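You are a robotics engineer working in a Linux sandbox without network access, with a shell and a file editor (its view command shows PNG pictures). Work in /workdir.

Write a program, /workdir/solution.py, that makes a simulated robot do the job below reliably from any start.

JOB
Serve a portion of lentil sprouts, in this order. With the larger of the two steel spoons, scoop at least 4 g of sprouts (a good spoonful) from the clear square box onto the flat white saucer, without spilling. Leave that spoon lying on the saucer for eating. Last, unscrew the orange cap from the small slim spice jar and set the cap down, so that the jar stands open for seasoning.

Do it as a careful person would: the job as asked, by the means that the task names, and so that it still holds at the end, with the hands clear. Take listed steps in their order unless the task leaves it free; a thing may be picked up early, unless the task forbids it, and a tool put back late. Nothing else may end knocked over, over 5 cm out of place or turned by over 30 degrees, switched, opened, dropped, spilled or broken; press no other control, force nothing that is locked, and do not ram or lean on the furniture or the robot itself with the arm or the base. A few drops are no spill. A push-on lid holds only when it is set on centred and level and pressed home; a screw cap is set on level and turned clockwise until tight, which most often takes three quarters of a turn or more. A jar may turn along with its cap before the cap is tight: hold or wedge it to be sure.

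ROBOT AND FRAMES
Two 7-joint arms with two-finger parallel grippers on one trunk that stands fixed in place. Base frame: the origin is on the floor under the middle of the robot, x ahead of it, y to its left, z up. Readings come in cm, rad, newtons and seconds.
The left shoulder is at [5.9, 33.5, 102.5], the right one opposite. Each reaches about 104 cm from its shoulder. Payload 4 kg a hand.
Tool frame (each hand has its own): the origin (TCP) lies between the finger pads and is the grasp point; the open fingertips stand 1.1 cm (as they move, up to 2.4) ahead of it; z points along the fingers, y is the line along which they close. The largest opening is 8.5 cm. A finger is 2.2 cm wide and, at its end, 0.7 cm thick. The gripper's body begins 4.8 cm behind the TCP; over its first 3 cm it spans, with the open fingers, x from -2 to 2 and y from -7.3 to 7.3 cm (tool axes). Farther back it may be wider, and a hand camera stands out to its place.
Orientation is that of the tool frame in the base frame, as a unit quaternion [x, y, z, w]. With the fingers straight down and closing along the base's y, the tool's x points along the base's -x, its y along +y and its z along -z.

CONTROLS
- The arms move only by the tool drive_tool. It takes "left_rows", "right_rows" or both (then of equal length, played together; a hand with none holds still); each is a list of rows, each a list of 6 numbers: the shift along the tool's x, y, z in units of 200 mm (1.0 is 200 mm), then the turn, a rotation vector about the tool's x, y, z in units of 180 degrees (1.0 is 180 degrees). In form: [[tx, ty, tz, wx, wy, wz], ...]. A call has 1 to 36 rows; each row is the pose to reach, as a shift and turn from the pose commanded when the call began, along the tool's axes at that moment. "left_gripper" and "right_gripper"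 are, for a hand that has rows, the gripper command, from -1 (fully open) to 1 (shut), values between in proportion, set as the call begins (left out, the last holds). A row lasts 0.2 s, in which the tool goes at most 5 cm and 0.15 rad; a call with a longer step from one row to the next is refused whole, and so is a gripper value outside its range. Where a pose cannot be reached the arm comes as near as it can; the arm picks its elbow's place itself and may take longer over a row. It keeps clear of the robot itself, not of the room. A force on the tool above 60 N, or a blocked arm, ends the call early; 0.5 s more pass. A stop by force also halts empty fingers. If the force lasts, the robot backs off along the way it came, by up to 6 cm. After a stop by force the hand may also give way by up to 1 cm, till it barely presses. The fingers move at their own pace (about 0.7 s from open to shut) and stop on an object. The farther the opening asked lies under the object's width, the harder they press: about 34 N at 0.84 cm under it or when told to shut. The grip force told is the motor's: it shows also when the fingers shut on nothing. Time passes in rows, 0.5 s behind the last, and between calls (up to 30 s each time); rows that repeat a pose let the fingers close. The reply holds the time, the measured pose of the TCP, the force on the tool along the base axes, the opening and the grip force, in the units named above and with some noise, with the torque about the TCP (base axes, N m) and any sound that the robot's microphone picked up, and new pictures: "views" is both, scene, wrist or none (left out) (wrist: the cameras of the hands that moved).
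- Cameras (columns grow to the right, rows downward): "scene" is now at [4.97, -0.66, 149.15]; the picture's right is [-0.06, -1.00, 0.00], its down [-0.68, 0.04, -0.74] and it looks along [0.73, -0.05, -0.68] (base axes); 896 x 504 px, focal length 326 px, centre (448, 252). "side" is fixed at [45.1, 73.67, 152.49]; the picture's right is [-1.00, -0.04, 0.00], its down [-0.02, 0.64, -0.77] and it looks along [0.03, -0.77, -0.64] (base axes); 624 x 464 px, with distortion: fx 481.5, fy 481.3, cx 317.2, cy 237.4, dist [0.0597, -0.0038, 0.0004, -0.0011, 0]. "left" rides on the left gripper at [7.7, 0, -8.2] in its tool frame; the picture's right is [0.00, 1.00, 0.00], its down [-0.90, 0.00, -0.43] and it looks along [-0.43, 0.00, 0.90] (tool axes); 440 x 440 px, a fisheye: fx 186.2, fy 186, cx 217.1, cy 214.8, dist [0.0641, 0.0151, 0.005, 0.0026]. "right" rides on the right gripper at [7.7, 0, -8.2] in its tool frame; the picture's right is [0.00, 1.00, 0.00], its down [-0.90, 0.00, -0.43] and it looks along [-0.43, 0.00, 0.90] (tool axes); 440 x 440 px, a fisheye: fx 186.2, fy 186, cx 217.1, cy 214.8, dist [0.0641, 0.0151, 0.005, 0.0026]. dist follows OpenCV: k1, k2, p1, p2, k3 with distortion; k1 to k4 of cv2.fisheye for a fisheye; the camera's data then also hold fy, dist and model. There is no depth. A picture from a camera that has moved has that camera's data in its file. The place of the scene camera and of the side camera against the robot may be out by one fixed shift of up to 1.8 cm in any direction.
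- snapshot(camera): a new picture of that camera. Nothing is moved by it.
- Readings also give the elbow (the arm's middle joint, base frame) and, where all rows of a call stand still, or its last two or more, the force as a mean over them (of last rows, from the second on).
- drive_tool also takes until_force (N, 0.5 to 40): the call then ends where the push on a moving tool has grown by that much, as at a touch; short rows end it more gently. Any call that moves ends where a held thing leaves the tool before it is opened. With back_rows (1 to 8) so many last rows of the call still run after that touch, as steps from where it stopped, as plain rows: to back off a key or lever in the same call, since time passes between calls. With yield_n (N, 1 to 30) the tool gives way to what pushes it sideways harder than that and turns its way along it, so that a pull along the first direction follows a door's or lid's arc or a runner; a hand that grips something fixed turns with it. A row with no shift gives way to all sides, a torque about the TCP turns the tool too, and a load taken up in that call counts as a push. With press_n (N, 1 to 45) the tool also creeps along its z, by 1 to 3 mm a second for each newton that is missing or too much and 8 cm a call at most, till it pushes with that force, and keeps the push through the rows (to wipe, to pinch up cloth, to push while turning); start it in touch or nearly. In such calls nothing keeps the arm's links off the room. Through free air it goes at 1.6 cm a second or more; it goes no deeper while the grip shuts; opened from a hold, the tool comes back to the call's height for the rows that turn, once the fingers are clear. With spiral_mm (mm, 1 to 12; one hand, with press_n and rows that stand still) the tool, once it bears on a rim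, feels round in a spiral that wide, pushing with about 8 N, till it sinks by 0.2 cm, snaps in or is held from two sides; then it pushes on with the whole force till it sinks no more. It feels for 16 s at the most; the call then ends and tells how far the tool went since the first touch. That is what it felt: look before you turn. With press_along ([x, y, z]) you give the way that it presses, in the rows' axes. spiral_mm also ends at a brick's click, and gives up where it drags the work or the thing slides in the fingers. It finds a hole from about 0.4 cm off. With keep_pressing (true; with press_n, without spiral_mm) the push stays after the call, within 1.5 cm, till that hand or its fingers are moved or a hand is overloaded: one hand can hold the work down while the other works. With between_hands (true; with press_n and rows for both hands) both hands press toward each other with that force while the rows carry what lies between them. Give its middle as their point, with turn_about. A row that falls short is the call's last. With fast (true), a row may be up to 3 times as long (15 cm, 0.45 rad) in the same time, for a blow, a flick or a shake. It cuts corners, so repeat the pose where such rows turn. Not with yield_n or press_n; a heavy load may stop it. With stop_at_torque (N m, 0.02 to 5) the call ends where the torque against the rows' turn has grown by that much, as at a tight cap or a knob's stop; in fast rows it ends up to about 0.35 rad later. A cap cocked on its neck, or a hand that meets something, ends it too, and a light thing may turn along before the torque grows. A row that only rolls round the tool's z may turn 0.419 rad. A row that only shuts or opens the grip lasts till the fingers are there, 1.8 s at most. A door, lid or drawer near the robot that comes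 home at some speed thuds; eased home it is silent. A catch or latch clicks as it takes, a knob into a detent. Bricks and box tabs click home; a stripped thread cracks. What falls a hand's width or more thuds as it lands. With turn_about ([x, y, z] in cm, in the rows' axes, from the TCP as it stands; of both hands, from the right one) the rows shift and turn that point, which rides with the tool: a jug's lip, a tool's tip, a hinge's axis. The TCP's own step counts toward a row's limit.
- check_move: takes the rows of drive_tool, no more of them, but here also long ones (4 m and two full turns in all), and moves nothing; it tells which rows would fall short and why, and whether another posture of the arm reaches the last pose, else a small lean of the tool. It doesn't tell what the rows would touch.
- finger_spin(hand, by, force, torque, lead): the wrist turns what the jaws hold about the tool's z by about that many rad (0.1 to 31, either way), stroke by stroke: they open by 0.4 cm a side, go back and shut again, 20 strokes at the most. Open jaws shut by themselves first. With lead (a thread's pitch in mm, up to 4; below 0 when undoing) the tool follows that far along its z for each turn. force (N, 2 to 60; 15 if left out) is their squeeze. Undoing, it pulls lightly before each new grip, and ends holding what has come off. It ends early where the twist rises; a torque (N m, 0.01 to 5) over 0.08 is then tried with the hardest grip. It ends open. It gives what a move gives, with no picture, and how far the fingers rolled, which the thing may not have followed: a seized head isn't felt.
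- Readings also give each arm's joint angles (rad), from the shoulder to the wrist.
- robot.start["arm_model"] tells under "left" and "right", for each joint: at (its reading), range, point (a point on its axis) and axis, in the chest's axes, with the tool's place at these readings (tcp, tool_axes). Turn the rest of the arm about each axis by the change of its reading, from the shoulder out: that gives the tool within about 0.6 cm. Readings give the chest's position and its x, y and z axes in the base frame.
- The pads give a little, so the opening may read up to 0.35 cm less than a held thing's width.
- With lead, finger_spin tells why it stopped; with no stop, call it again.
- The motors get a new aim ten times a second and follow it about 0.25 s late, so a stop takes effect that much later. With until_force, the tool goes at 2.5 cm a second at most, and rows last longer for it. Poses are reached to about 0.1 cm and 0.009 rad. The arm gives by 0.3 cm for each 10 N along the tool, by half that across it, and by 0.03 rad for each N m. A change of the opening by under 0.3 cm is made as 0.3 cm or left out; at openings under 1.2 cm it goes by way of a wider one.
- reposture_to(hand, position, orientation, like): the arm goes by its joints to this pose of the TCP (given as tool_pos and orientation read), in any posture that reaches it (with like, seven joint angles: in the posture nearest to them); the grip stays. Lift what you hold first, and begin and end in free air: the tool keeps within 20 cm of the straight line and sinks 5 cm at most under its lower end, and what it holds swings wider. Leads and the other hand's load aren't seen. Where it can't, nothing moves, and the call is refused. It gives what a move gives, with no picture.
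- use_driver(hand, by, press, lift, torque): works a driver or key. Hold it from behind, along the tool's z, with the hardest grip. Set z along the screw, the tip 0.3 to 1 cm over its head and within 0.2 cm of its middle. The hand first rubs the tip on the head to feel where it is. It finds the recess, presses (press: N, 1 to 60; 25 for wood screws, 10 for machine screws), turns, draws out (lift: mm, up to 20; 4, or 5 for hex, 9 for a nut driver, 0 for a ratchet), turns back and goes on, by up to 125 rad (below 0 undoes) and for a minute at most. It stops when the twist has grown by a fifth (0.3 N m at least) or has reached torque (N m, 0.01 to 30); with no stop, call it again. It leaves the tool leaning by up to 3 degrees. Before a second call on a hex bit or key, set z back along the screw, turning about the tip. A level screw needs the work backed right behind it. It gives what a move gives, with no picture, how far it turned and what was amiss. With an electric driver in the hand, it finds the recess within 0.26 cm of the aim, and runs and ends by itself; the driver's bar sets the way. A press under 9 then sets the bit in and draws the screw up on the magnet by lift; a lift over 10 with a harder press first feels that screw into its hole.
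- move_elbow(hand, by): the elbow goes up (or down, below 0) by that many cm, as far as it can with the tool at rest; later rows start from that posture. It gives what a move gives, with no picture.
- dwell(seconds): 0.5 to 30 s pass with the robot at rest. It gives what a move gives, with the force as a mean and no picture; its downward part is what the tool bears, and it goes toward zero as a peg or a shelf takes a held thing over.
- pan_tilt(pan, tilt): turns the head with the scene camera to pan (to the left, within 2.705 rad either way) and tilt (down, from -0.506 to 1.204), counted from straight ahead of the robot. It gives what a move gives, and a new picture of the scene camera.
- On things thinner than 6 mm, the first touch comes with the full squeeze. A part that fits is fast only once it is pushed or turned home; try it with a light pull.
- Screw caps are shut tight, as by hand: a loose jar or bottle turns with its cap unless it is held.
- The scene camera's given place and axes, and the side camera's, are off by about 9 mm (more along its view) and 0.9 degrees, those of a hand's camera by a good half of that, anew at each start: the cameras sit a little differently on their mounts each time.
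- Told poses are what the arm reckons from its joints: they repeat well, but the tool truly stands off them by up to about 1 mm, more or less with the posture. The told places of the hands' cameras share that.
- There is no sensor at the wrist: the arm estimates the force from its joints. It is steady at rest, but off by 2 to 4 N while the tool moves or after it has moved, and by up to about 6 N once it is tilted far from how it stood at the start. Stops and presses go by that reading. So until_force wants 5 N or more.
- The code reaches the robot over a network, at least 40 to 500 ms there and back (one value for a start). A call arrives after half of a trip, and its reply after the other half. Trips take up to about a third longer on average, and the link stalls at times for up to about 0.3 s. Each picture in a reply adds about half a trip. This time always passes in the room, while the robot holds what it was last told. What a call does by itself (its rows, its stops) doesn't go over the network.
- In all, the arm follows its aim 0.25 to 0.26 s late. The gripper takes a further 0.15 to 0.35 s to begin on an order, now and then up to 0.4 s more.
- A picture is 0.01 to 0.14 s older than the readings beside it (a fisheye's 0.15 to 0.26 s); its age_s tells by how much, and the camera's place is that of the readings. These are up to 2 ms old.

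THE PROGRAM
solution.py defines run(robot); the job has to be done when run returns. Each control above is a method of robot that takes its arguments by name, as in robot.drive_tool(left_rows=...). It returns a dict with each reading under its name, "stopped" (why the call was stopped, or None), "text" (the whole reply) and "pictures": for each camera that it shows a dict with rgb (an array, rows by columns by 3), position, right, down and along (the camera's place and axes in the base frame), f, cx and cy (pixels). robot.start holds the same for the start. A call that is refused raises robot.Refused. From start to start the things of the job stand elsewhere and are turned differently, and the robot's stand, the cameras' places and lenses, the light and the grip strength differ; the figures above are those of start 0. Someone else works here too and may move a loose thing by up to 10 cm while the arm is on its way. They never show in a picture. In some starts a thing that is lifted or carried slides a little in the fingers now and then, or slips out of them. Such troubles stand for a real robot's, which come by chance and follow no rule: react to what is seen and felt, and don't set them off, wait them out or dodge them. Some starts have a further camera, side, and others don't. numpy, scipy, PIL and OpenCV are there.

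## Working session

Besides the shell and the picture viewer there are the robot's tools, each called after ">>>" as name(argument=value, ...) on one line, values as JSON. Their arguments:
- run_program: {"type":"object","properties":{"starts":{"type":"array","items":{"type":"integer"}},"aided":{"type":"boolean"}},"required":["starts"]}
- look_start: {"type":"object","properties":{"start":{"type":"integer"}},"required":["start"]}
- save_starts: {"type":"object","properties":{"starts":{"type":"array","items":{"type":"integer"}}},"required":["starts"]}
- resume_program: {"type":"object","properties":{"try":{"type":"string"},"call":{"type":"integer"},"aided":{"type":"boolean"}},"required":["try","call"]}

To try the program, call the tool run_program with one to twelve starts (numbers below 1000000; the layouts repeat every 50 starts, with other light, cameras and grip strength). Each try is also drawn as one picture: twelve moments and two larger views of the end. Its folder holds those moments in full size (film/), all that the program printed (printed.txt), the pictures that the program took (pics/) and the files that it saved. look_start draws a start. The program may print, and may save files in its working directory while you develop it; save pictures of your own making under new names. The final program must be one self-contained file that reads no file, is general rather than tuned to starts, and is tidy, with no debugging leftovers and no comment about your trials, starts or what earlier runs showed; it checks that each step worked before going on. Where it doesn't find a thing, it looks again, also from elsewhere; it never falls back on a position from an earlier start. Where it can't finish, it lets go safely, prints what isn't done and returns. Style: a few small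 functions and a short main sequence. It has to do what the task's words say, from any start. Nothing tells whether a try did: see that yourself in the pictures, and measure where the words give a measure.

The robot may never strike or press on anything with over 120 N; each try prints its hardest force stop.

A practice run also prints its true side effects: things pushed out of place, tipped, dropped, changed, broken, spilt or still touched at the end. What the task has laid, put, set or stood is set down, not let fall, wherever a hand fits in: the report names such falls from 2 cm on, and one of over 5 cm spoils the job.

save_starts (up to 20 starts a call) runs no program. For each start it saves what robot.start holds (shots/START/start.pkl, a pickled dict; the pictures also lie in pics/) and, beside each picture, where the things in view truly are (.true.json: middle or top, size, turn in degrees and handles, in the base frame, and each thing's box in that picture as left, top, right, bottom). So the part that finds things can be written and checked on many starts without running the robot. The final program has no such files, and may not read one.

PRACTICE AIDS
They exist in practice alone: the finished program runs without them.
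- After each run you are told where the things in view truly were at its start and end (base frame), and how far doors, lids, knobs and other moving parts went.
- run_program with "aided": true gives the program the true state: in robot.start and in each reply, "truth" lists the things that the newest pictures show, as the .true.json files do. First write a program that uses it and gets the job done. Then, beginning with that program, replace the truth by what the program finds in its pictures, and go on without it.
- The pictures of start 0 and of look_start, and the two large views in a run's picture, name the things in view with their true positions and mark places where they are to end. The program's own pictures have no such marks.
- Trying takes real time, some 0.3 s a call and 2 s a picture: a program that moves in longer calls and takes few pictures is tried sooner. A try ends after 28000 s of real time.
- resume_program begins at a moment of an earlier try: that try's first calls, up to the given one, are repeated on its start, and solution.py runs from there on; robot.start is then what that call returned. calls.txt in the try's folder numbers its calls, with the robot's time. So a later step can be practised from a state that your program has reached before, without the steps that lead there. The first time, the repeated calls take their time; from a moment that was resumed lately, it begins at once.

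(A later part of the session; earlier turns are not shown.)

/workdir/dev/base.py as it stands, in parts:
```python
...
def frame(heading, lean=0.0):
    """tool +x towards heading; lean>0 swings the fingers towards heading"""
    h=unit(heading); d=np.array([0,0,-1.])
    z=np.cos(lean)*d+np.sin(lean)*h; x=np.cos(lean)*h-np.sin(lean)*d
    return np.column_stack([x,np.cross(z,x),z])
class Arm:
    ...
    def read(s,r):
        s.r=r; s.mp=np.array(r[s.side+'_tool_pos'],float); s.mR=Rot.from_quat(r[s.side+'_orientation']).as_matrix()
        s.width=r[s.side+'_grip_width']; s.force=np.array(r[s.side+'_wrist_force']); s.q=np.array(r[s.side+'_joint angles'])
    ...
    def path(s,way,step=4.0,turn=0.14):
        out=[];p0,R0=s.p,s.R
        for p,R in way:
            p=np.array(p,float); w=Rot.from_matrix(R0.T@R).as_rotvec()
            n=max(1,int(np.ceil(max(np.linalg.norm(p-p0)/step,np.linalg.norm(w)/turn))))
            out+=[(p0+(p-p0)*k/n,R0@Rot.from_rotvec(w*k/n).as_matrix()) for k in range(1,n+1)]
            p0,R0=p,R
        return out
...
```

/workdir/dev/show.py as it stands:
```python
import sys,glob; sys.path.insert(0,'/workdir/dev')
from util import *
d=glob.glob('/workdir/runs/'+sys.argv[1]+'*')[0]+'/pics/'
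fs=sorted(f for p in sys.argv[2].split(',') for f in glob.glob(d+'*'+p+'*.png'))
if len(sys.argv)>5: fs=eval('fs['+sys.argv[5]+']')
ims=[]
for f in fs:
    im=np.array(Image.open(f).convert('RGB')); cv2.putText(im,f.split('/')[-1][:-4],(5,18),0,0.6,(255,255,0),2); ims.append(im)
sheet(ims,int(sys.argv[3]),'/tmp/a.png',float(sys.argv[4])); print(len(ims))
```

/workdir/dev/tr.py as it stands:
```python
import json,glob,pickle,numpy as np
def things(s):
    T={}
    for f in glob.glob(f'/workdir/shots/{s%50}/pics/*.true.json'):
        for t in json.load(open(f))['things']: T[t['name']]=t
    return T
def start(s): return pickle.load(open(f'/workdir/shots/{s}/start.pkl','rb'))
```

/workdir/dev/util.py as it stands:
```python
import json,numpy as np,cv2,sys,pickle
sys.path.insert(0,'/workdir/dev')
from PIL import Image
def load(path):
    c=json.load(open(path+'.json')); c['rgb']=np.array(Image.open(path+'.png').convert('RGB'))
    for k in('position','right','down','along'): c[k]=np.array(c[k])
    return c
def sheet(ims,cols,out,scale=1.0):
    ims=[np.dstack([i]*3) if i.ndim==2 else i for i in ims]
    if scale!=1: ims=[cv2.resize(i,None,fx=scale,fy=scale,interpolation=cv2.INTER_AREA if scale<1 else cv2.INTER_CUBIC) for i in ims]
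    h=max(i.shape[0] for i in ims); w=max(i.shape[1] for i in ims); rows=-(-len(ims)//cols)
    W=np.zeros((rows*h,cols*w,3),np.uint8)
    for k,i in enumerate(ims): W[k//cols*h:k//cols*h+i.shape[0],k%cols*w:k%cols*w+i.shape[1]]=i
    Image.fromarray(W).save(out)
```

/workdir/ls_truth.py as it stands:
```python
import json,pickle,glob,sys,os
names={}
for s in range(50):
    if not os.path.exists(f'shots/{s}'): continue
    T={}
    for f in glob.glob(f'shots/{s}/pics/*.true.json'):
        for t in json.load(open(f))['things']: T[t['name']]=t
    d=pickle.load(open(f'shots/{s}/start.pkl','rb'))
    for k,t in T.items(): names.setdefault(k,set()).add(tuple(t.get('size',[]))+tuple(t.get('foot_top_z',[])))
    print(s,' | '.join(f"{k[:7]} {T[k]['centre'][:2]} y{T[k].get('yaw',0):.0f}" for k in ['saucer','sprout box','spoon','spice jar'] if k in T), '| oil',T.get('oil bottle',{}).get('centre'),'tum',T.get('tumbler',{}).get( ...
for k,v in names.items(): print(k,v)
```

View /workdir/shots/0/pics/000_scene.png

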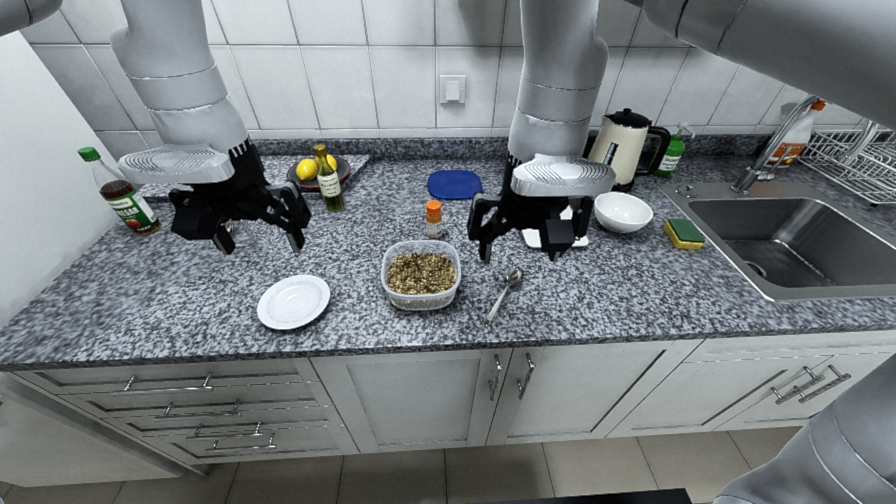

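```bash
cd /workdir && python3 ls_truth.py 2>/dev/null | head -45; python3 dev/show.py 011_start100 right 6 0.6; ls shots/0/pics; python3 -c "
import pickle
s=pickle.load(open('shots/0/start.pkl','rb'));print(s.keys());print({k:(v if k!='rgb' else v.shape) for k,v in s['pictures']['left'].items()})"
```

```text
0 saucer [51.6, 31.1] y74 | sprout  [56.0, 3.1] y-90 | spoon [51.6, -15.6] y-35 | spice j [74.3, -0.3] y-140 | oil None tum None 326.0 186.2 (440, 440) 4
1 saucer [46.0, 17.6] y-90 | sprout  [44.3, -5.7] y-139 | spoon [43.3, -37.5] y51 | spice j [69.1, -4.6] y-101 | oil [78.4, 24.3, 99.6] tum [65.0, 40.6, 94.6] 371.4 186.2 (440, 440) 4
2 saucer [48.0, 17.0] y-90 | sprout  [49.1, -6.4] y-32 | spoon [42.6, -33.3] y-77 | spice j [73.9, 19.1] y-93 | oil [83.4, 19.3, 99.6] tum [67.0, 40.0, 94.6] 346.8 186.2 (440, 440) 4
3 saucer [47.0, 12.5] y110 | sprout  [51.0, -8.9] y-90 | spoon [45.8, -41.4] y162 | spice j [79.3, -0.9] y62 | oil [83.4, 24.3, 99.6] tum [70.0, 33.1, 94.6] 311.2 186.2 (440, 440) 4
4 saucer [46.9, 15.7] y61 | sprout  [51.0, -7.1] y-90 | spoon [47.0, -28.8] y153 | spice j [66.5, -8.5] y179 | oil [83.4, 24.3, 99.6] tum [70.0, 34.9, 94.6] 343.0 186.2 (440, 440) 4
5 saucer [54.1, 18.1] y111 | sprout  [47.1, -2.0] y-90 | spoon [53.2, -22.0] y-95 | spice j [72.0, -6.5] y-147 | oil None tum None 371.0 186.2 (440, 440) 4
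6 saucer [45.1, 29.7] y-92 | sprout  [50.3, 3.6] y-164 | spoon [55.8, -20.7] y171 | spice j [58.6, 37.3] y79 | oil None tum [65.0, 48.1, 94.6] 333.8 186.2 (440, 440) 4
7 saucer [43.2, 30.3] y-123 | sprout  [48.3, 4.7] y-75 | spoon [46.0, -14.1] y172 | spice j [65.8, 31.5] y-47 | oil None tum [70.0, 43.6, 94.6] 401.1 186.2 (440, 440) 4
8 saucer [52.7, 28.3] y71 | sprout  [43.4, 3.0] y-90 | spoon [47.7, -11.8] y177 | spice j [71.5, 13.1] y-130 | oil None tum None 309.3 186.2 (440, 440) 4
9 saucer [46.0, 18.7] y-90 | sprout  [46.5, -2.6] y-119 | spoon [42.2, -37.8] y69 | spice j [70.7, -2.3] y93 | oil None tum None 358.9 186.2 (440, 440) 4
10 saucer [47.5, 19.5] y136 | sprout  [50.5, -6.7] y86 | spoon [76.8, -22.8] y-102 | spice j [78.8, 23.0] y51 | oil None tum None 403.8 186.2 (440, 440) 4
11 saucer [51.8, 20.0] y-87 | sprout  [57.4, -1.5] y90 | spoon [52.6, -20.7] y39 | spice j [73.9, -2.1] y-117 | oil None tum [75.0, 39.1, 94.6] 316.6 186.2 (440, 440) 4
12 saucer [46.5, 26.2] y79 | sprout  [48.0, 3.4] y-170 | spoon [37.3, -21.8] y-36 | spice j [66.7, 13.6] y54 | oil None tum None 411.5 186.2 (440, 440) 4
13 saucer [47.7, 30.7] y6 | sprout  [43.5, 7.3] y174 | spoon [50.2, -8.1] y-171 | spice j [62.9, 18.0] y-16 | oil None tum None 393.6 186.2 (440, 440) 4
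14 saucer [46.3, 24.1] y-87 | sprout  [51.0, 1.9] y178 | spoon [71.6, -18.4] y-14 | spice j [83.1, 15.3] y58 | oil None tum None 363.0 186.2 (440, 440) 4
15 saucer [44.8, 28.7] y-175 | sprout  [45.8, 1.9] y-86 | spoon [58.0, -15.8] y-145 | spice j [72.1, 2.0] y178 | oil [78.4, 29.3, 99.6] tum [65.0, 43.1, 94.6] 365.2 186.2 (440, 440) 4
16 saucer [45.0, 33.2] y3 | sprout  [43.2, 10.8] y-98 | spoon [61.6, -14.2] y-123 | spice j [65.8, 17.3] y8 | oil None tum None 364.7 186.2 (440, 440) 4
17 saucer [42.0, 27.2] y110 | sprout  [46.0, 6.2] y-90 | spoon [63.0, -14.9] y88 | spice j [64.1, 23.5] y-111 | oil None tum None 332.5 186.2 (440, 440) 4
18 saucer [57.3, 17.6] y83 | sprout  [56.0, -2.1] y-90 | spoon [56.0, -32.3] y-55 | spice j [83.3, 19.5] y94 | oil None tum None 322.0 186.2 (440, 440) 4
19 saucer [48.6, 28.7] y118 | sprout  [53.5, 6.4] y81 | spoon [50.5, -22.3] y-150 | spice j [72.3, -1.5] y-16 | oil [83.4, 19.3, 99.6] tum [70.0, 45.2, 94.6] 305.4 186.2 (440, 440) 4
20 saucer [54.1, 16.2] y-167 | sprout  [51.6, -9.0] y-29 | spoon [50.4, -39.3] y102 | spice j [75.4, 13.1] y130 | oil [83.4, 24.3, 99.6] tum [70.0, 38.9, 94.6] 324.7 186.2 (440, 440) 4
21 saucer [49.6, 16.1] y113 | sprout  [51.0, -5.1] y-90 | spoon [42.4, -31.5] y-40 | spice j [74.2, 23.8] y-16 | oil [83.4, 24.3, 99.6] tum [70.0, 36.9, 94.6] 311.8 186.2 (440, 440) 4
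22 saucer [56.0, 15.9] y-26 | sprout  [56.0, -5.3] y-90 | spoon [49.1, -30.3] y-104 | spice j [73.1, -2.2] y-179 | oil None tum None 405.2 186.2 (440, 440) 4
23 saucer [53.6, 21.6] y90 | sprout  [50.0, 3.0] y-90 | spoon [65.4, -18.0] y138 | spice j [61.0, 34.0] y127 | oil None tum [69.0, 45.0, 94.6] 392.7 186.2 (440, 440) 4
24 saucer [50.0, 24.6] y7 | sprout  [44.6, -0.3] y-2 | spoon [46.6, -15.5] y-178 | spice j [74.5, 2.5] y-109 | oil None tum None 328.8 186.2 (440, 440) 4
25 saucer [53.3, 20.7] y158 | sprout  [59.1, -1.2] y175 | spoon [50.9, -32.8] y175 | spice j [85.2, 11.0] y68 | oil None tum None 319.8 186.2 (440, 440) 4
26 saucer [56.8, 22.7] y71 | sprout  [55.7, -2.8] y-29 | spoon [57.3, -26.3] y-110 | spice j [85.1, 18.4] y-104 | oil None tum None 309.7 186.2 (440, 440) 4
27 saucer [47.8, 17.8] y-85 | sprout  [56.0, -3.5] y-90 | spoon [58.5, -26.2] y97 | spice j [70.5, 14.0] y133 | oil None tum [75.0, 38.5, 94.6] 314.2 186.2 (440, 440) 4
28 saucer [53.5, 25.9] y-129 | sprout  [48.0, 3.0] y-90 | spoon [65.0, -16.0] y18 | spice j [61.0, 11.0] y4 | oil None tum [67.0, 45.0, 94.6] 353.9 186.2 (440, 440) 4
29 saucer [47.0, 24.2] y-128 | sprout  [43.1, 3.0] y-90 | spoon [61.5, -14.3] y-71 | spice j [71.5, 12.1] y-17 | oil None tum [62.1, 45.0, 94.6] 345.5 186.2 (440, 440) 4
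30 saucer [52.5, 28.2] y-86 | sprout  [49.2, 4.9] y91 | spoon [48.5, -15.8] y-143 | spice j [70.4, 22.6] y-168 | oil None tum None 305.0 186.2 (440, 440) 4
31 saucer [45.6, 24.1] y-47 | sprout  [46.0, -2.2] y-90 | spoon [44.6, -27.9] y-146 | spice j [72.0, 11.0] y-152 | oil None tum None 379.5 186.2 (440, 440) 4
32 saucer [48.7, 23.4] y0 | sprout  [56.0, -0.4] y-90 | spoon [49.4, -30.0] y118 | spice j [80.6, 20.0] y97 | oil None tum None 387.2 186.2 (440, 440) 4
33 saucer [46.0, 15.5] y-90 | sprout  [46.0, -3.5] y-90 | spoon [39.4, -34.8] y-174 | spice j [66.5, 3.2] y20 | oil None tum None 383.4 186.2 (440, 440) 4
34 saucer [50.3, 25.7] y-179 | sprout  [49.4, 5.6] y-1 | spoon [57.4, -17.0] y-92 | spice j [74.2, 32.6] y62 | oil None tum [62.9, 40.0, 94.6] 373.3 186.2 (440, 440) 4
35 saucer [46.9, 21.7] y-163 | sprout  [46.0, -0.8] y-90 | spoon [37.1, -19.2] y-24 | spice j [64.4, 1.9] y-23 | oil [78.4, 24.3, 99.6] tum [65.0, 41.2, 94.6] 374.5 186.2 (440, 440) 4
36 saucer [47.0, 25.0] y-4 | sprout  [46.0, 1.8] y-90 | spoon [36.8, -26.3] y150 | spice j [68.5, 17.3] y68 | oil None tum None 338.6 186.2 (440, 440) 4
37 saucer [47.0, 24.2] y-1 | sprout  [50.5, 5.0] y-178 | spoon [45.0, -26.2] y113 | spice j [77.5, 6.9] y150 | oil None tum None 330.2 186.2 (440, 440) 4
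38 saucer [44.4, 24.5] y99 | sprout  [50.8, -2.0] y161 | spoon [45.1, -18.0] y174 | spice j [73.7, 21.4] y153 | oil None tum None 306.7 186.2 (440, 440) 4
39 saucer [55.7, 19.8] y-108 | sprout  [51.4, -7.4] y-162 | spoon [50.6, -28.8] y154 | spice j [71.7, 23.9] y148 | oil [83.4, 24.3, 99.6] tum [70.0, 37.1, 94.6] 332.2 186.2 (440, 440) 4
spoon {(18.9, 3.9, 1.8, 90.0, 91.8)}
sprout box {(17.6, 17.6, 6.6, 90.0, 96.6)}
saucer {(15.0, 15.0, 1.9, 90.0, 91.9)}
spice jar {(4.3, 4.3, 10.0, 90.0, 100.0)}
lid {(3.9, 3.9, 1.8, 98.5, 100.3)}
21
000_left.json
000_left.png
000_left.true.json
000_right.json
000_right.png
000_right.true.json
000_scene.json
000_scene.png
000_scene.true.json
000_side.json
000_side.png
000_side.true.json
dict_keys(['stopped', 'text', 'time', 'left_tool_pos', 'left_orientation', 'left_wrist_force', 'left_torque', 'left_grip_width', 'left_grasp_force', 'left_joint angles', 'left_elbow', 'right_tool_pos', 'right_orientation', 'right_wrist_force', 'right_torque', 'right_grip_width', 'right_grasp_force', 'right_joint angles', 'right_elbow', 'chest position', 'chest axes', 'head pan, tilt', 'pictures', 'arm_model'])
{'position': array([ 31.69,  24.01, 126.99]), 'right': array([ 1.e-04,  1.e+00, -8.e-04]), 'down': array([9.024e-01, 2.000e-04, 4.310e-01]), 'along': array([ 4.310e-01, -8.000e-04, -9.024e-01]), 'f': 186.2, 'cx': 217.1, 'cy': 214.8, 'fy': 186.0, 'dist': array([0.0641, 0.0151, 0.005 , 0.0026]), 'model': 'fisheye', 'age_s': 0.191, 'rgb': (440, 440, 3)}
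```

View /tmp/a.png

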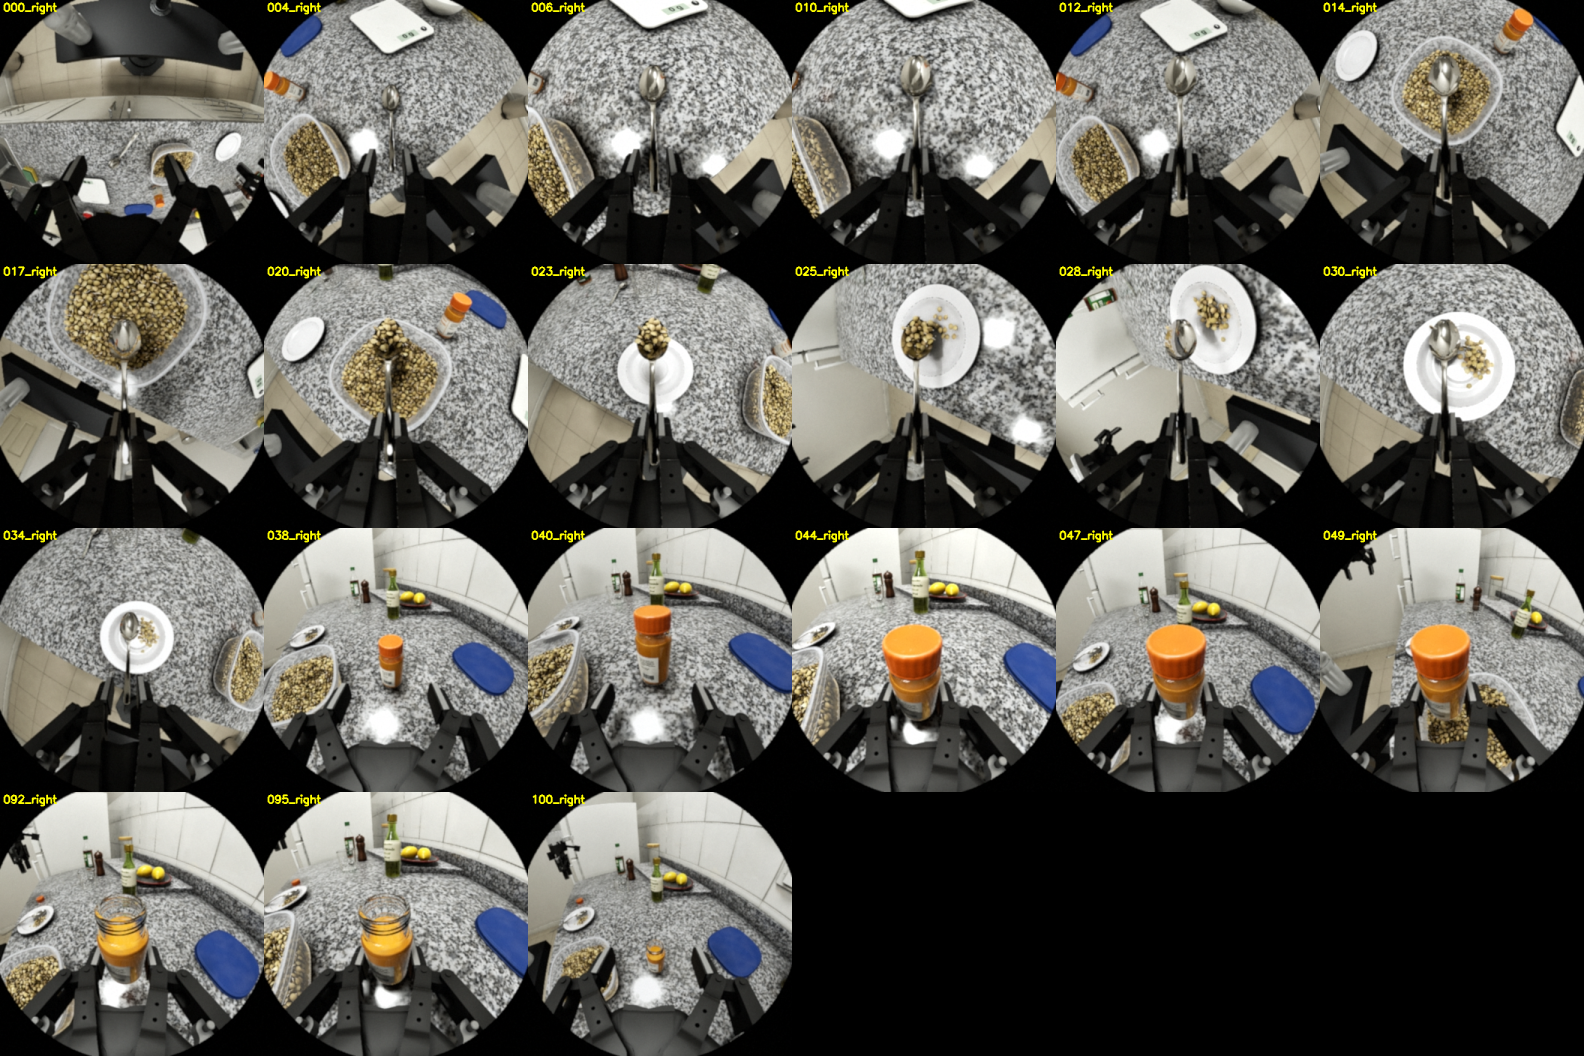

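```bash
cd /workdir && python3 -c "
import pickle,numpy as np
s=pickle.load(open('shots/0/start.pkl','rb'))
for side in ('left','right'):
    m=s['arm_model'][side]
    print({k:v for k,v in m.items() if k!='joints'})
    for j in m['joints']: print(j)
d=[]
for i in range(40):
    s=pickle.load(open(f'shots/{i}/start.pkl','rb')); d.append(np.linalg.norm(np.subtract(s['left_tool_pos'],s['right_tool_pos'])))
print(np.round(sorted(d)[:5],1))
print({k:(v if k!='rgb' else v.shape) for k,v in s['pictures']['scene'].items()})
"; cat runs/011_start100/calls.txt | head -40 | cut -c1-150; cat runs/011_start100/pics/004_right.json; cat runs/011_start1[05]0/printed.txt | head -12
```

```text
{'at': [-0.23038, 0.11449, -0.57648, 1.3001, 0.06388, 1.74358, 2.80893], 'range': [[-3.05433, 3.05433], [-2.19911, 2.19911], [-3.05433, 3.05433], [0.03491, 2.53073], [-3.05433, 3.05433], [-2.04204, 2.04204], [-3.05433, 3.05433]], 'point': [[6.0, 33.0, -12.84], [5.88, 33.52, 0.0], [8.07, 34.69, 20.9], [10.2, 34.64, 41.84], [29.39, 27.35, 45.5], [39.24, 23.93, 47.33], [39.27, 23.92, 30.59]], 'axis': [[0.0, 0.0, -1.0], [-0.2284, 0.9736, 0.0], [0.1112, 0.0261, 0.9935], [0.3357, 0.9399, -0.0622], [0.931, -0.3211, 0.1734], [0.3259, 0.9454, 0.0006], [0.0016, 0.0001, -1.0]], 'slides': [False, False, False, False, False, False, False], 'tcp': [39.29, 23.92, 16.38], 'tool_axes': [[-1.0, -0.0007, -0.0016], [-0.0007, 1.0, 0.0001], [0.0016, 0.0001, -1.0]]}
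1 4.2 s drive_tool
2 11.0 s drive_tool
3 11.2 s snapshot
4 12.2 s drive_tool
5 12.4 s snapshot
6 13.7 s drive_tool
7 16.1 s drive_tool
8 16.2 s snapshot
9 18.1 s drive_tool
10 18.2 s snapshot
11 20.9 s drive_tool
12 21.0 s snapshot
13 23.3 s drive_tool
14 23.4 s snapshot
15 29.3 s drive_tool
16 29.5 s snapshot
17 34.4 s drive_tool
18 34.5 s snapshot
19 38.6 s drive_tool
20 38.7 s snapshot
21 43.0 s drive_tool
22 43.1 s snapshot
23 46.8 s drive_tool
24 46.9 s snapshot
25 49.0 s drive_tool
26 50.5 s drive_tool
27 50.6 s snapshot
28 54.5 s drive_tool
29 57.3 s drive_tool
30 57.4 s snapshot
31 58.6 s drive_tool
32 58.8 s snapshot
33 60.0 s drive_tool
34 63.8 s drive_tool
35 63.9 s snapshot
36 65.8 s drive_tool
37 65.9 s snapshot
38 68.4 s drive_tool
39 68.6 s snapshot
40 71.6 s drive_tool
{"position": [49.84, -14.28, 113.8], "right": [-0.5755, -0.8179, -0.004], "down": [-0.8163, 0.5746, -0.0597], "along": [0.0511, -0.0311, -0.9982], "f": 186.2, "cx": 217.1, "cy": 214.8, "fy": 186.0, "dist": [0.0641, 0.0151, 0.005, 0.0026], "model": "fisheye", "age_s": 0.182}grip spoon rel [ 3.  -0.   3.8] z 90.9 yaw -35.0 tilt 0 w 1.07 31.5
lift spoon rel [ 2.9 -0.1  3.8] z 99.8 yaw -35.0 tilt 0 w 1.07 31.9
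over spoon rel [2.9 0.  3.8] z 101.9 yaw 36.0 tilt 10 w 1.07 31.7
in spoon rel [2.9 0.  3.8] z 99.8 yaw 36.0 tilt 42 w 1.07 31.9
scoop spoon rel [ 3.  -0.   3.9] z 98.9 yaw 36.0 tilt 8 w 1.07 31.9
carry spoon rel [ 3.  -0.   3.8] z 98.9 yaw 25.0 tilt 8 w 1.07 31.9
dump1 spoon rel [ 3.  -0.   3.8] z 96.2 yaw 25.0 tilt 47 w 1.07 31.9
dump3 spoon rel [2.9 0.  3.8] z 99.0 yaw 26.0 tilt 73 w 1.07 31.8
lay spoon rel [ 2.9 -0.   3.8] z 92.6 yaw 25.0 tilt 6 w 1.07 32.3
left spoon rel [-1.3  0.2 11.6] z 91.8 yaw 22.0 tilt 5 w 2.55 0.1
grip spice jar rel [1.2 0.  0.5] z 95.0 yaw -140.0 tilt 0 w 4.25 31.6
lift spice jar rel [ 1.2 -0.   0.5] z 104.0 yaw -140.0 tilt 0 w 4.25 31.3Traceback (most recent call last):
  File "<string>", line 7, in <module>
    for j in m['joints']: print(j)
             ~^^^^^^^^^^
KeyError: 'joints'
```

```bash
mkdir -p /workdir/src && cd /workdir && cat > src/a_head.py <<'EOF'
"""Serve lentil sprouts on the saucer, leave the spoon there and open the spice jar.

Lengths are in cm, angles in rad, places in the robot's base frame.
"""
import itertools

import cv2
import numpy as np
from scipy.ndimage import map_coordinates
from scipy.optimize import least_squares, minimize
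from scipy.spatial.transform import Rotation

TOP = 90.0                                  # height of the counter
UP = np.array([0.0, 0.0, 1.0])
deg = np.radians


def unit(heading):
    return np.array([np.cos(heading), np.sin(heading), 0.0])


def at(place, height):
    """The point that lies `height` over the counter at `place`."""
    return np.array([place[0], place[1], TOP + height])


def apart(a, b):
    return np.hypot(a[0] - b[0], a[1] - b[1])


def wrap(angle):
    return (angle + np.pi) % (2 * np.pi) - np.pi


def turned(heading, pitch=0.0, roll=0.0):
    """Axes of a thing that points along heading, nose down by pitch, right side down by roll."""
    return Rotation.from_euler('ZYX', [heading, pitch, roll]).as_matrix()


def ring(radius, count=48):
    return radius * np.array([unit(a) for a in np.arange(count) * 2 * np.pi / count])


EOF
cat > src/b_view.py <<'EOF'
# ---------------------------------------------------------------- pictures

class View:
    """A picture with its camera; `mount` is a correction (shift, turn) in the camera's own axes."""

    def __init__(self, picture, mount=np.zeros(6)):
        self.picture = picture
        self.place, self.axes = camera_pose(picture, mount)
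        self.rgb = np.asarray(picture['rgb'], np.float32)
        self.size = self.rgb.shape[1::-1]
        smooth = cv2.GaussianBlur(self.rgb, (0, 0), 3)
        self.clear = np.ones(self.rgb.shape[:2], np.float32)
        stone = np.nanmedian(self.sample(smooth, grid((64, 0), (22, 45), 1.0, 0.0)), axis=(0, 1))
        lit = (smooth.mean(2) > 0.3 * stone.mean()).astype(np.uint8)
        self.clear = cv2.erode(lit, np.ones((5, 5))).astype(np.float32)
        colour = cv2.GaussianBlur(self.rgb, (0, 0), 0.8) / stone
        red, green, blue = np.log(colour + 0.08).transpose(2, 0, 1)
        self.light = colour.mean(2)                  # 1 is the counter's brightness
        self.pale = colour.min(2)
        self.warm = (red + green) / 2 - blue         # 0 is the counter's tint
        self.red = red - green

    def project(self, points):
        lens = self.picture
        x, y, z = np.moveaxis((points - self.place) @ self.axes.T, -1, 0)
        if lens.get('model') == 'fisheye':
            across = np.hypot(x, y) + 1e-9
            angle = np.arctan2(across, z)
            scale = angle * np.polyval([*lens['dist'][::-1], 1], angle ** 2) / across
        else:
            scale = 1 / np.maximum(z, 1e-3)
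        return lens['f'] * x * scale + lens['cx'], lens.get('fy', lens['f']) * y * scale + lens['cy']

    def sample(self, image, points):
        """The image's values at points in the room; nan where the camera can't see them."""
        if image.ndim == 3:
            return np.stack([self.sample(image[..., k], points) for k in range(3)], -1)
        u, v = self.project(points)
        seen = map_coordinates(self.clear, [v, u], order=0) > 0
        return np.where(seen, map_coordinates(image, [v, u], order=1), np.nan)


def camera_pose(picture, mount):
    axes = np.array([picture['right'], picture['down'], picture['along']], float)
    return picture['position'] + mount[:3] @ axes, Rotation.from_rotvec(mount[3:]).as_matrix() @ axes


def grid(middle, reach, step, height):
    """A level grid of points, indexed by x and then y."""
    x, y = (middle[k] + step * np.arange(-int(reach[k] / step), int(reach[k] / step) + 1) for k in (0, 1))
    return np.stack(np.broadcast_arrays(x[:, None], y[None, :], TOP + height), -1)


def stone_matches(one, other, middle, step=0.125, half=14, search=20):
    """Pairs of places where two views put the same patch of the counter's pattern."""
    points = grid(middle, (24, 24), step, 0.0)
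    a, b = (view.sample(view.light, points).astype(np.float32) for view in (one, other))
    wide = half + search
    for i, j in itertools.product(range(wide, len(a) - wide, 2 * half), repeat=2):
        patch = a[i - half:i + half + 1, j - half:j + half + 1]
        area = b[i - wide:i + wide + 1, j - wide:j + wide + 1]
        if np.isnan(patch).any() or np.isnan(area).mean() > 0.2 or patch.std() < 0.06:
            continue
        fit = cv2.matchTemplate(np.nan_to_num(area, nan=1.0), patch, cv2.TM_CCOEFF_NORMED)
        m, n = np.unravel_index(fit.argmax(), fit.shape)
        if fit[m, n] > 0.6 and 0 < min(m, n) and max(m, n) < 2 * search:
            peak = [0.5 * (lo - hi) / (lo - 2 * mid + hi) for lo, mid, hi in (fit[m - 1:m + 2, n], fit[m, n - 1:n + 2])]
            yield points[i, j], points[i, j] + step * np.array([m - search + peak[0], n - search + peak[1], 0])


def calibrate(pictures, middle):
    """How a hand camera truly sits: the mount with which its pictures of the counter agree."""
    def on_counter(picture, rays, mount):
        place, axes = camera_pose(picture, mount)
        rays = rays @ axes
        return (place + rays * (TOP - place[2]) / rays[:, 2:])[:, :2]

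    mount = np.zeros(6)
    for _ in range(2):
        pairs = []
        for one, other in itertools.combinations([View(picture, mount) for picture in pictures], 2):
            found = np.reshape(list(stone_matches(one, other, middle)), (-1, 2, 3))
            pairs.append([(view.picture, (found[:, k] - view.place) @ view.axes.T)
                          for k, view in enumerate((one, other))])

        def misfit(guess):
            gaps = [(on_counter(*a, guess) - on_counter(*b, guess)).ravel() for a, b in pairs]
            return np.concatenate(gaps + [guess * [0.1, 0.1, 0.1, 6, 6, 6]])
        result = least_squares(misfit, mount, loss='soft_l1', f_scale=0.2, x_scale=[1, 1, 1, 0.02, 0.02, 0.02])
        result = least_squares(misfit, result.x, loss='cauchy', f_scale=0.05, x_scale=[1, 1, 1, 0.02, 0.02, 0.02])
        mount = result.x
    return mount, int((np.abs(result.fun) < 0.1).sum() // 2)


EOF
cat > dev/env.py <<'EOF'
import sys,glob,json,pickle,time,os
sys.path.insert(0,'/workdir/dev')
from util import load,sheet
from tr import things,start
import numpy as np, warnings
warnings.filterwarnings('ignore')
np.set_printoptions(precision=2,suppress=True,linewidth=170)
for f in sorted(glob.glob('/workdir/src/[a-z]_*.py')): exec(compile(open(f).read(),f,'exec'))
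RUNS=sorted(glob.glob('/workdir/runs/010_*')+glob.glob('/workdir/runs/011_*'))
def pics(run,side): return [load(f[:-4]) for f in sorted(glob.glob(f'{run}/pics/*_{side}.png'))]
EOF
cat > dev/t_cal.py <<'EOF'
from env import *
M={}
for run in RUNS:
    P=pics(run,'right'); t=time.time()
    if len(P)<13: print(run,len(P)); continue
    m,n=calibrate([P[1],P[5],P[7]],(55,-8)); m2,n2=calibrate([P[2],P[4],P[-10],P[-9]],(60,-5))
    print(run[-9:],m[:3],np.degrees(m[3:]),n,'|',m2[:3],np.degrees(m2[3:]),n2,round(time.time()-t,1))
    M[run]=calibrate([P[1],P[2],P[5],P[7],P[-10],P[-9]],(58,-5))[0]
pickle.dump(M,open('/tmp/mounts.pkl','wb'))
EOF
cd dev && python3 t_cal.py
```

```text
10_start0 [0.01 0.15 0.53] [-0.1   0.31  0.42] 140 | [ 2.9  -0.85  0.68] [-0.02  0.1  -3.53] 80 1.1
0_start50 [ 0.1  -0.04 -0.74] [-0.41  0.42  0.9 ] 149 | [ 0.51 -0.11 -0.5 ] [-0.13  0.64  0.32] 81 1.1
_start100 [ 0.81 -0.61 -0.16] [-0.46  0.06 -0.78] 146 | [ 0.84 -0.21  0.22] [-0.24  0.17 -0.16] 77 1.1
_start150 [ 0.26 -0.09  0.27] [ 0.42  0.37 -0.06] 139 | [-0.01 -0.07  0.32] [0.49 0.31 0.05] 68 1.1
_start200 [ 0.2  -0.11 -0.89] [-0.11 -0.08 -0.65] 130 | [-4.85  2.05 -0.45] [0.2  0.33 6.67] 79 1.1
_start250 [ 0.22 -0.22 -0.66] [-0.01 -0.09  0.71] 118 | [ 3.66 -3.36 -0.86] [-0.1  -0.12 -3.86] 61 1.1
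_start300 [ 0.35 -0.09 -0.64] [-0.24 -0.42 -0.6 ] 137 | [-3.72  2.01 -0.2 ] [ 0.12 -0.14  5.72] 54 1.2
_start350 [-0.48  0.19 -0.26] [ 0.69 -0.32  0.02] 120 | [0.32 0.66 0.07] [ 0.2  -0.03 -0.42] 48 1.1
_start400 [-0.15  0.39 -0.17] [-0.12  0.13 -0.51] 121 | [-0.47  0.61  0.04] [-0.32  0.12  0.07] 73 1.1
_start450 [ 0.39 -0.24 -0.46] [ 0.66 -0.02 -0.66] 134 | [ 0.11 -0.19 -0.29] [ 0.67 -0.01 -0.01] 84 1.1
```

```bash
cd /workdir/dev && cat > t_view.py <<'EOF'
from env import *
M=pickle.load(open('/tmp/mounts.pkl','rb'))
ims=[]
def g(x,lo,hi): return np.clip((np.nan_to_num(x,nan=lo)-lo)/(hi-lo)*255,0,255).astype(np.uint8)
for run in RUNS[:10:2]:
    P=pics(run,'right')
    v=View(P[1],M[run]); pts=grid((52,-15),(13,13),0.125,1.0)[::-1,::-1]
    ims+=[np.nan_to_num(v.sample(v.rgb,pts)).astype(np.uint8),g(v.sample(v.warm,pts),-0.1,0.25)]
    v=View(P[5],M[run]); pts=grid((56,3),(13,13),0.125,6.6)[::-1,::-1]
    ims+=[np.nan_to_num(v.sample(v.rgb,pts)).astype(np.uint8),g(v.sample(v.warm,pts),-0.1,0.9)]
    v=View(P[8],M[run]); pts=grid((51.6,31),(13,13),0.125,1.9)[::-1,::-1]
    ims+=[np.nan_to_num(v.sample(v.rgb,pts)).astype(np.uint8),g(v.sample(v.pale,pts),0,2.5)]
sheet(ims,6,'/tmp/a.png',1.1)
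EOF
python3 t_view.py
```

```text
(no output)
```

View /tmp/a.png

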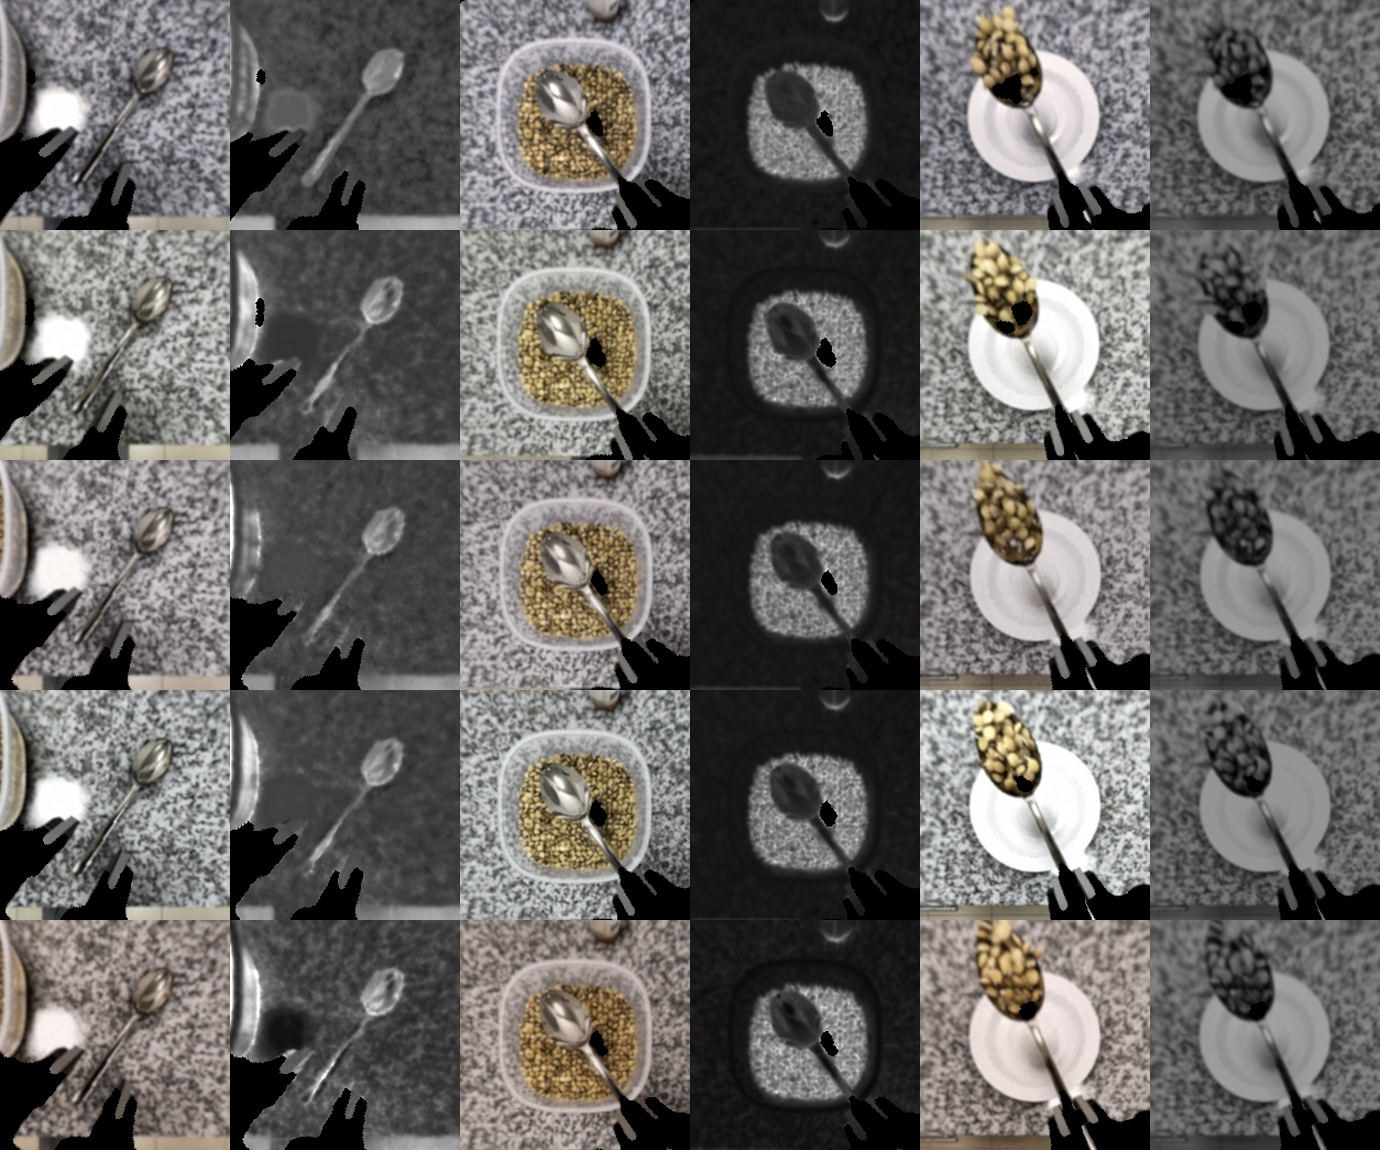

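```bash
cd /workdir/dev && cat > t_col.py <<'EOF'
from env import *
M=pickle.load(open('/tmp/mounts.pkl','rb'))
ims=[]
def g(x,lo,hi): return np.clip((np.nan_to_num(x,nan=lo)-lo)/(hi-lo)*255,0,255).astype(np.uint8)
for run in RUNS:
    P=pics(run,'right'); 
    v=View(P[-7],M[run]); out=[]
    for p in ([74.3,-.3,100.3],[74.3-.82,-.3-1.77,99.2],[74.3+.3,-.3-2.1,96]):
        p=np.array([p]); out.append([v.sample(f,p)[0] for f in (v.red,v.warm,v.light)])
    v5=View(P[5],M[run]); p=grid((58,-1),(1.5,1.5),.2,3); out.append([np.nanmedian(v5.sample(f,p)) for f in (v5.red,v5.warm,v5.light)])
    print(run[-8:],*np.array(out))
for run in RUNS[1::3]:
    P=pics(run,'right'); L=pics(run,'left')
    for p in (P[-7],P[-4],L[1]):
        v=View(p); ims+=[p['rgb'][60:340,100:340],g(v.red,0,1.2)[60:340,100:340]]
sheet(ims,6,'/tmp/a.png',1.0)
EOF
python3 t_col.py
```

```text
0_start0 [0.38 0.81 1.11] [0.85 1.63 0.44] [nan nan nan] [0.13 0.43 0.61]
_start50 [0.44 0.96 1.06] [0.86 1.56 0.46] [0.47 1.2  0.3 ] [0.13 0.42 0.65]
start100 [0.35 0.88 1.04] [0.82 1.59 0.46] [0.45 1.17 0.31] [0.13 0.42 0.68]
start150 [0.26 0.74 1.07] [0.82 1.59 0.44] [0.33 0.66 0.45] [0.12 0.41 0.63]
start200 [0.3  0.84 1.01] [0.84 1.68 0.46] [0.41 0.9  0.38] [0.13 0.41 0.65]
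start250 [0.35 0.88 1.05] [0.84 1.63 0.45] [0.42 0.94 0.39] [0.12 0.38 0.71]
start300 [0.29 0.8  1.05] [0.81 1.51 0.48] [0.45 1.17 0.31] [0.13 0.42 0.64]
start350 [0.29 0.76 1.12] [0.82 1.63 0.5 ] [0.46 1.21 0.34] [0.12 0.38 0.64]
start400 [0.28 0.75 1.08] [0.83 1.6  0.47] [0.48 1.13 0.33] [0.14 0.46 0.63]
start450 [0.38 0.88 1.08] [0.88 1.63 0.42] [0.47 1.08 0.29] [0.13 0.42 0.69]
```

View /tmp/a.png

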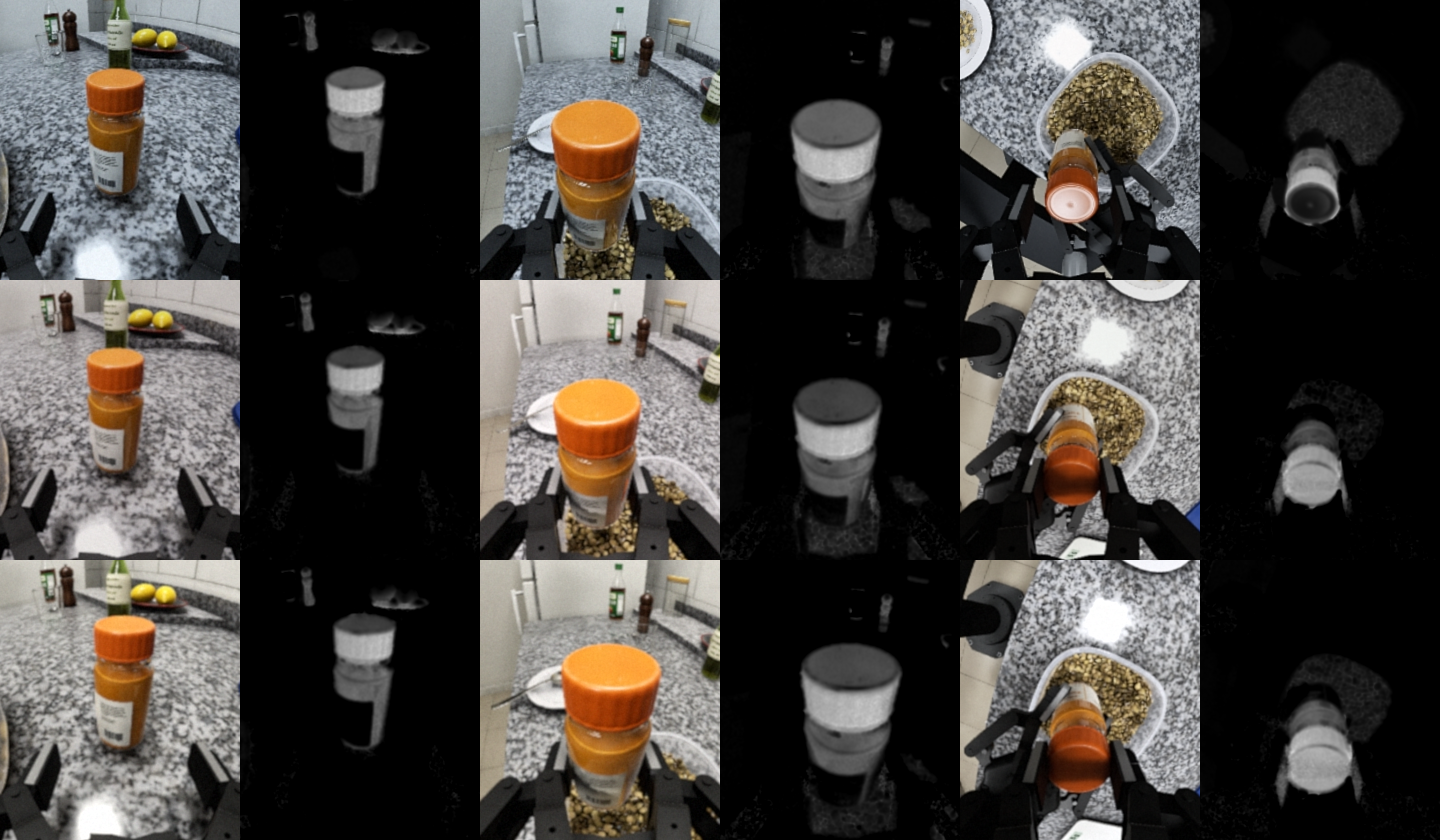

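```bash
cd /workdir && sed -i 's/lit = (smooth.mean(2) > 0.3 \* stone.mean())/lit = ((smooth \/ stone).max(2) > 0.3)/' src/b_view.py && cd dev && cat > t_sp.py <<'EOF'
from env import *
M=pickle.load(open('/tmp/mounts.pkl','rb'))
def g(x,lo,hi): return np.clip((np.nan_to_num(x,nan=lo)-lo)/(hi-lo)*255,0,255).astype(np.uint8)
S=turned(deg(-35)); ims=[]
for k,z in((1,0.5),(1,1.4),(2,0.5),(2,1.4)):
    acc=[];acc2=[]
    for run in RUNS:
        P=pics(run,'right')
        if np.linalg.norm(P[2]['position']-pics(RUNS[0],'right')[2]['position'])>0.5: continue
        v=View(P[k],M[run]); pts=(grid((0,0),(11,3),0.02,z)-[0,0,90]).transpose(1,0,2)@S.T+[51.6,-15.6,90]
        acc.append(v.sample(v.warm,pts)); acc2.append(v.sample(v.light,pts))
    im=np.dstack([g(np.nanmedian(acc,0),-0.05,0.2)]*3); 
    for x in range(50,1100,50): im[:8,x]=255;im[-8:,x]=255
    for y in range(0,300,50): im[y,::10]=(255,0,0)
    im[::5,550]=(255,0,0)
    ims.append(im)
print(len(acc))
sheet(ims,1,'/tmp/a.png',1.0)
EOF
python3 t_sp.py
```

```text
10
```

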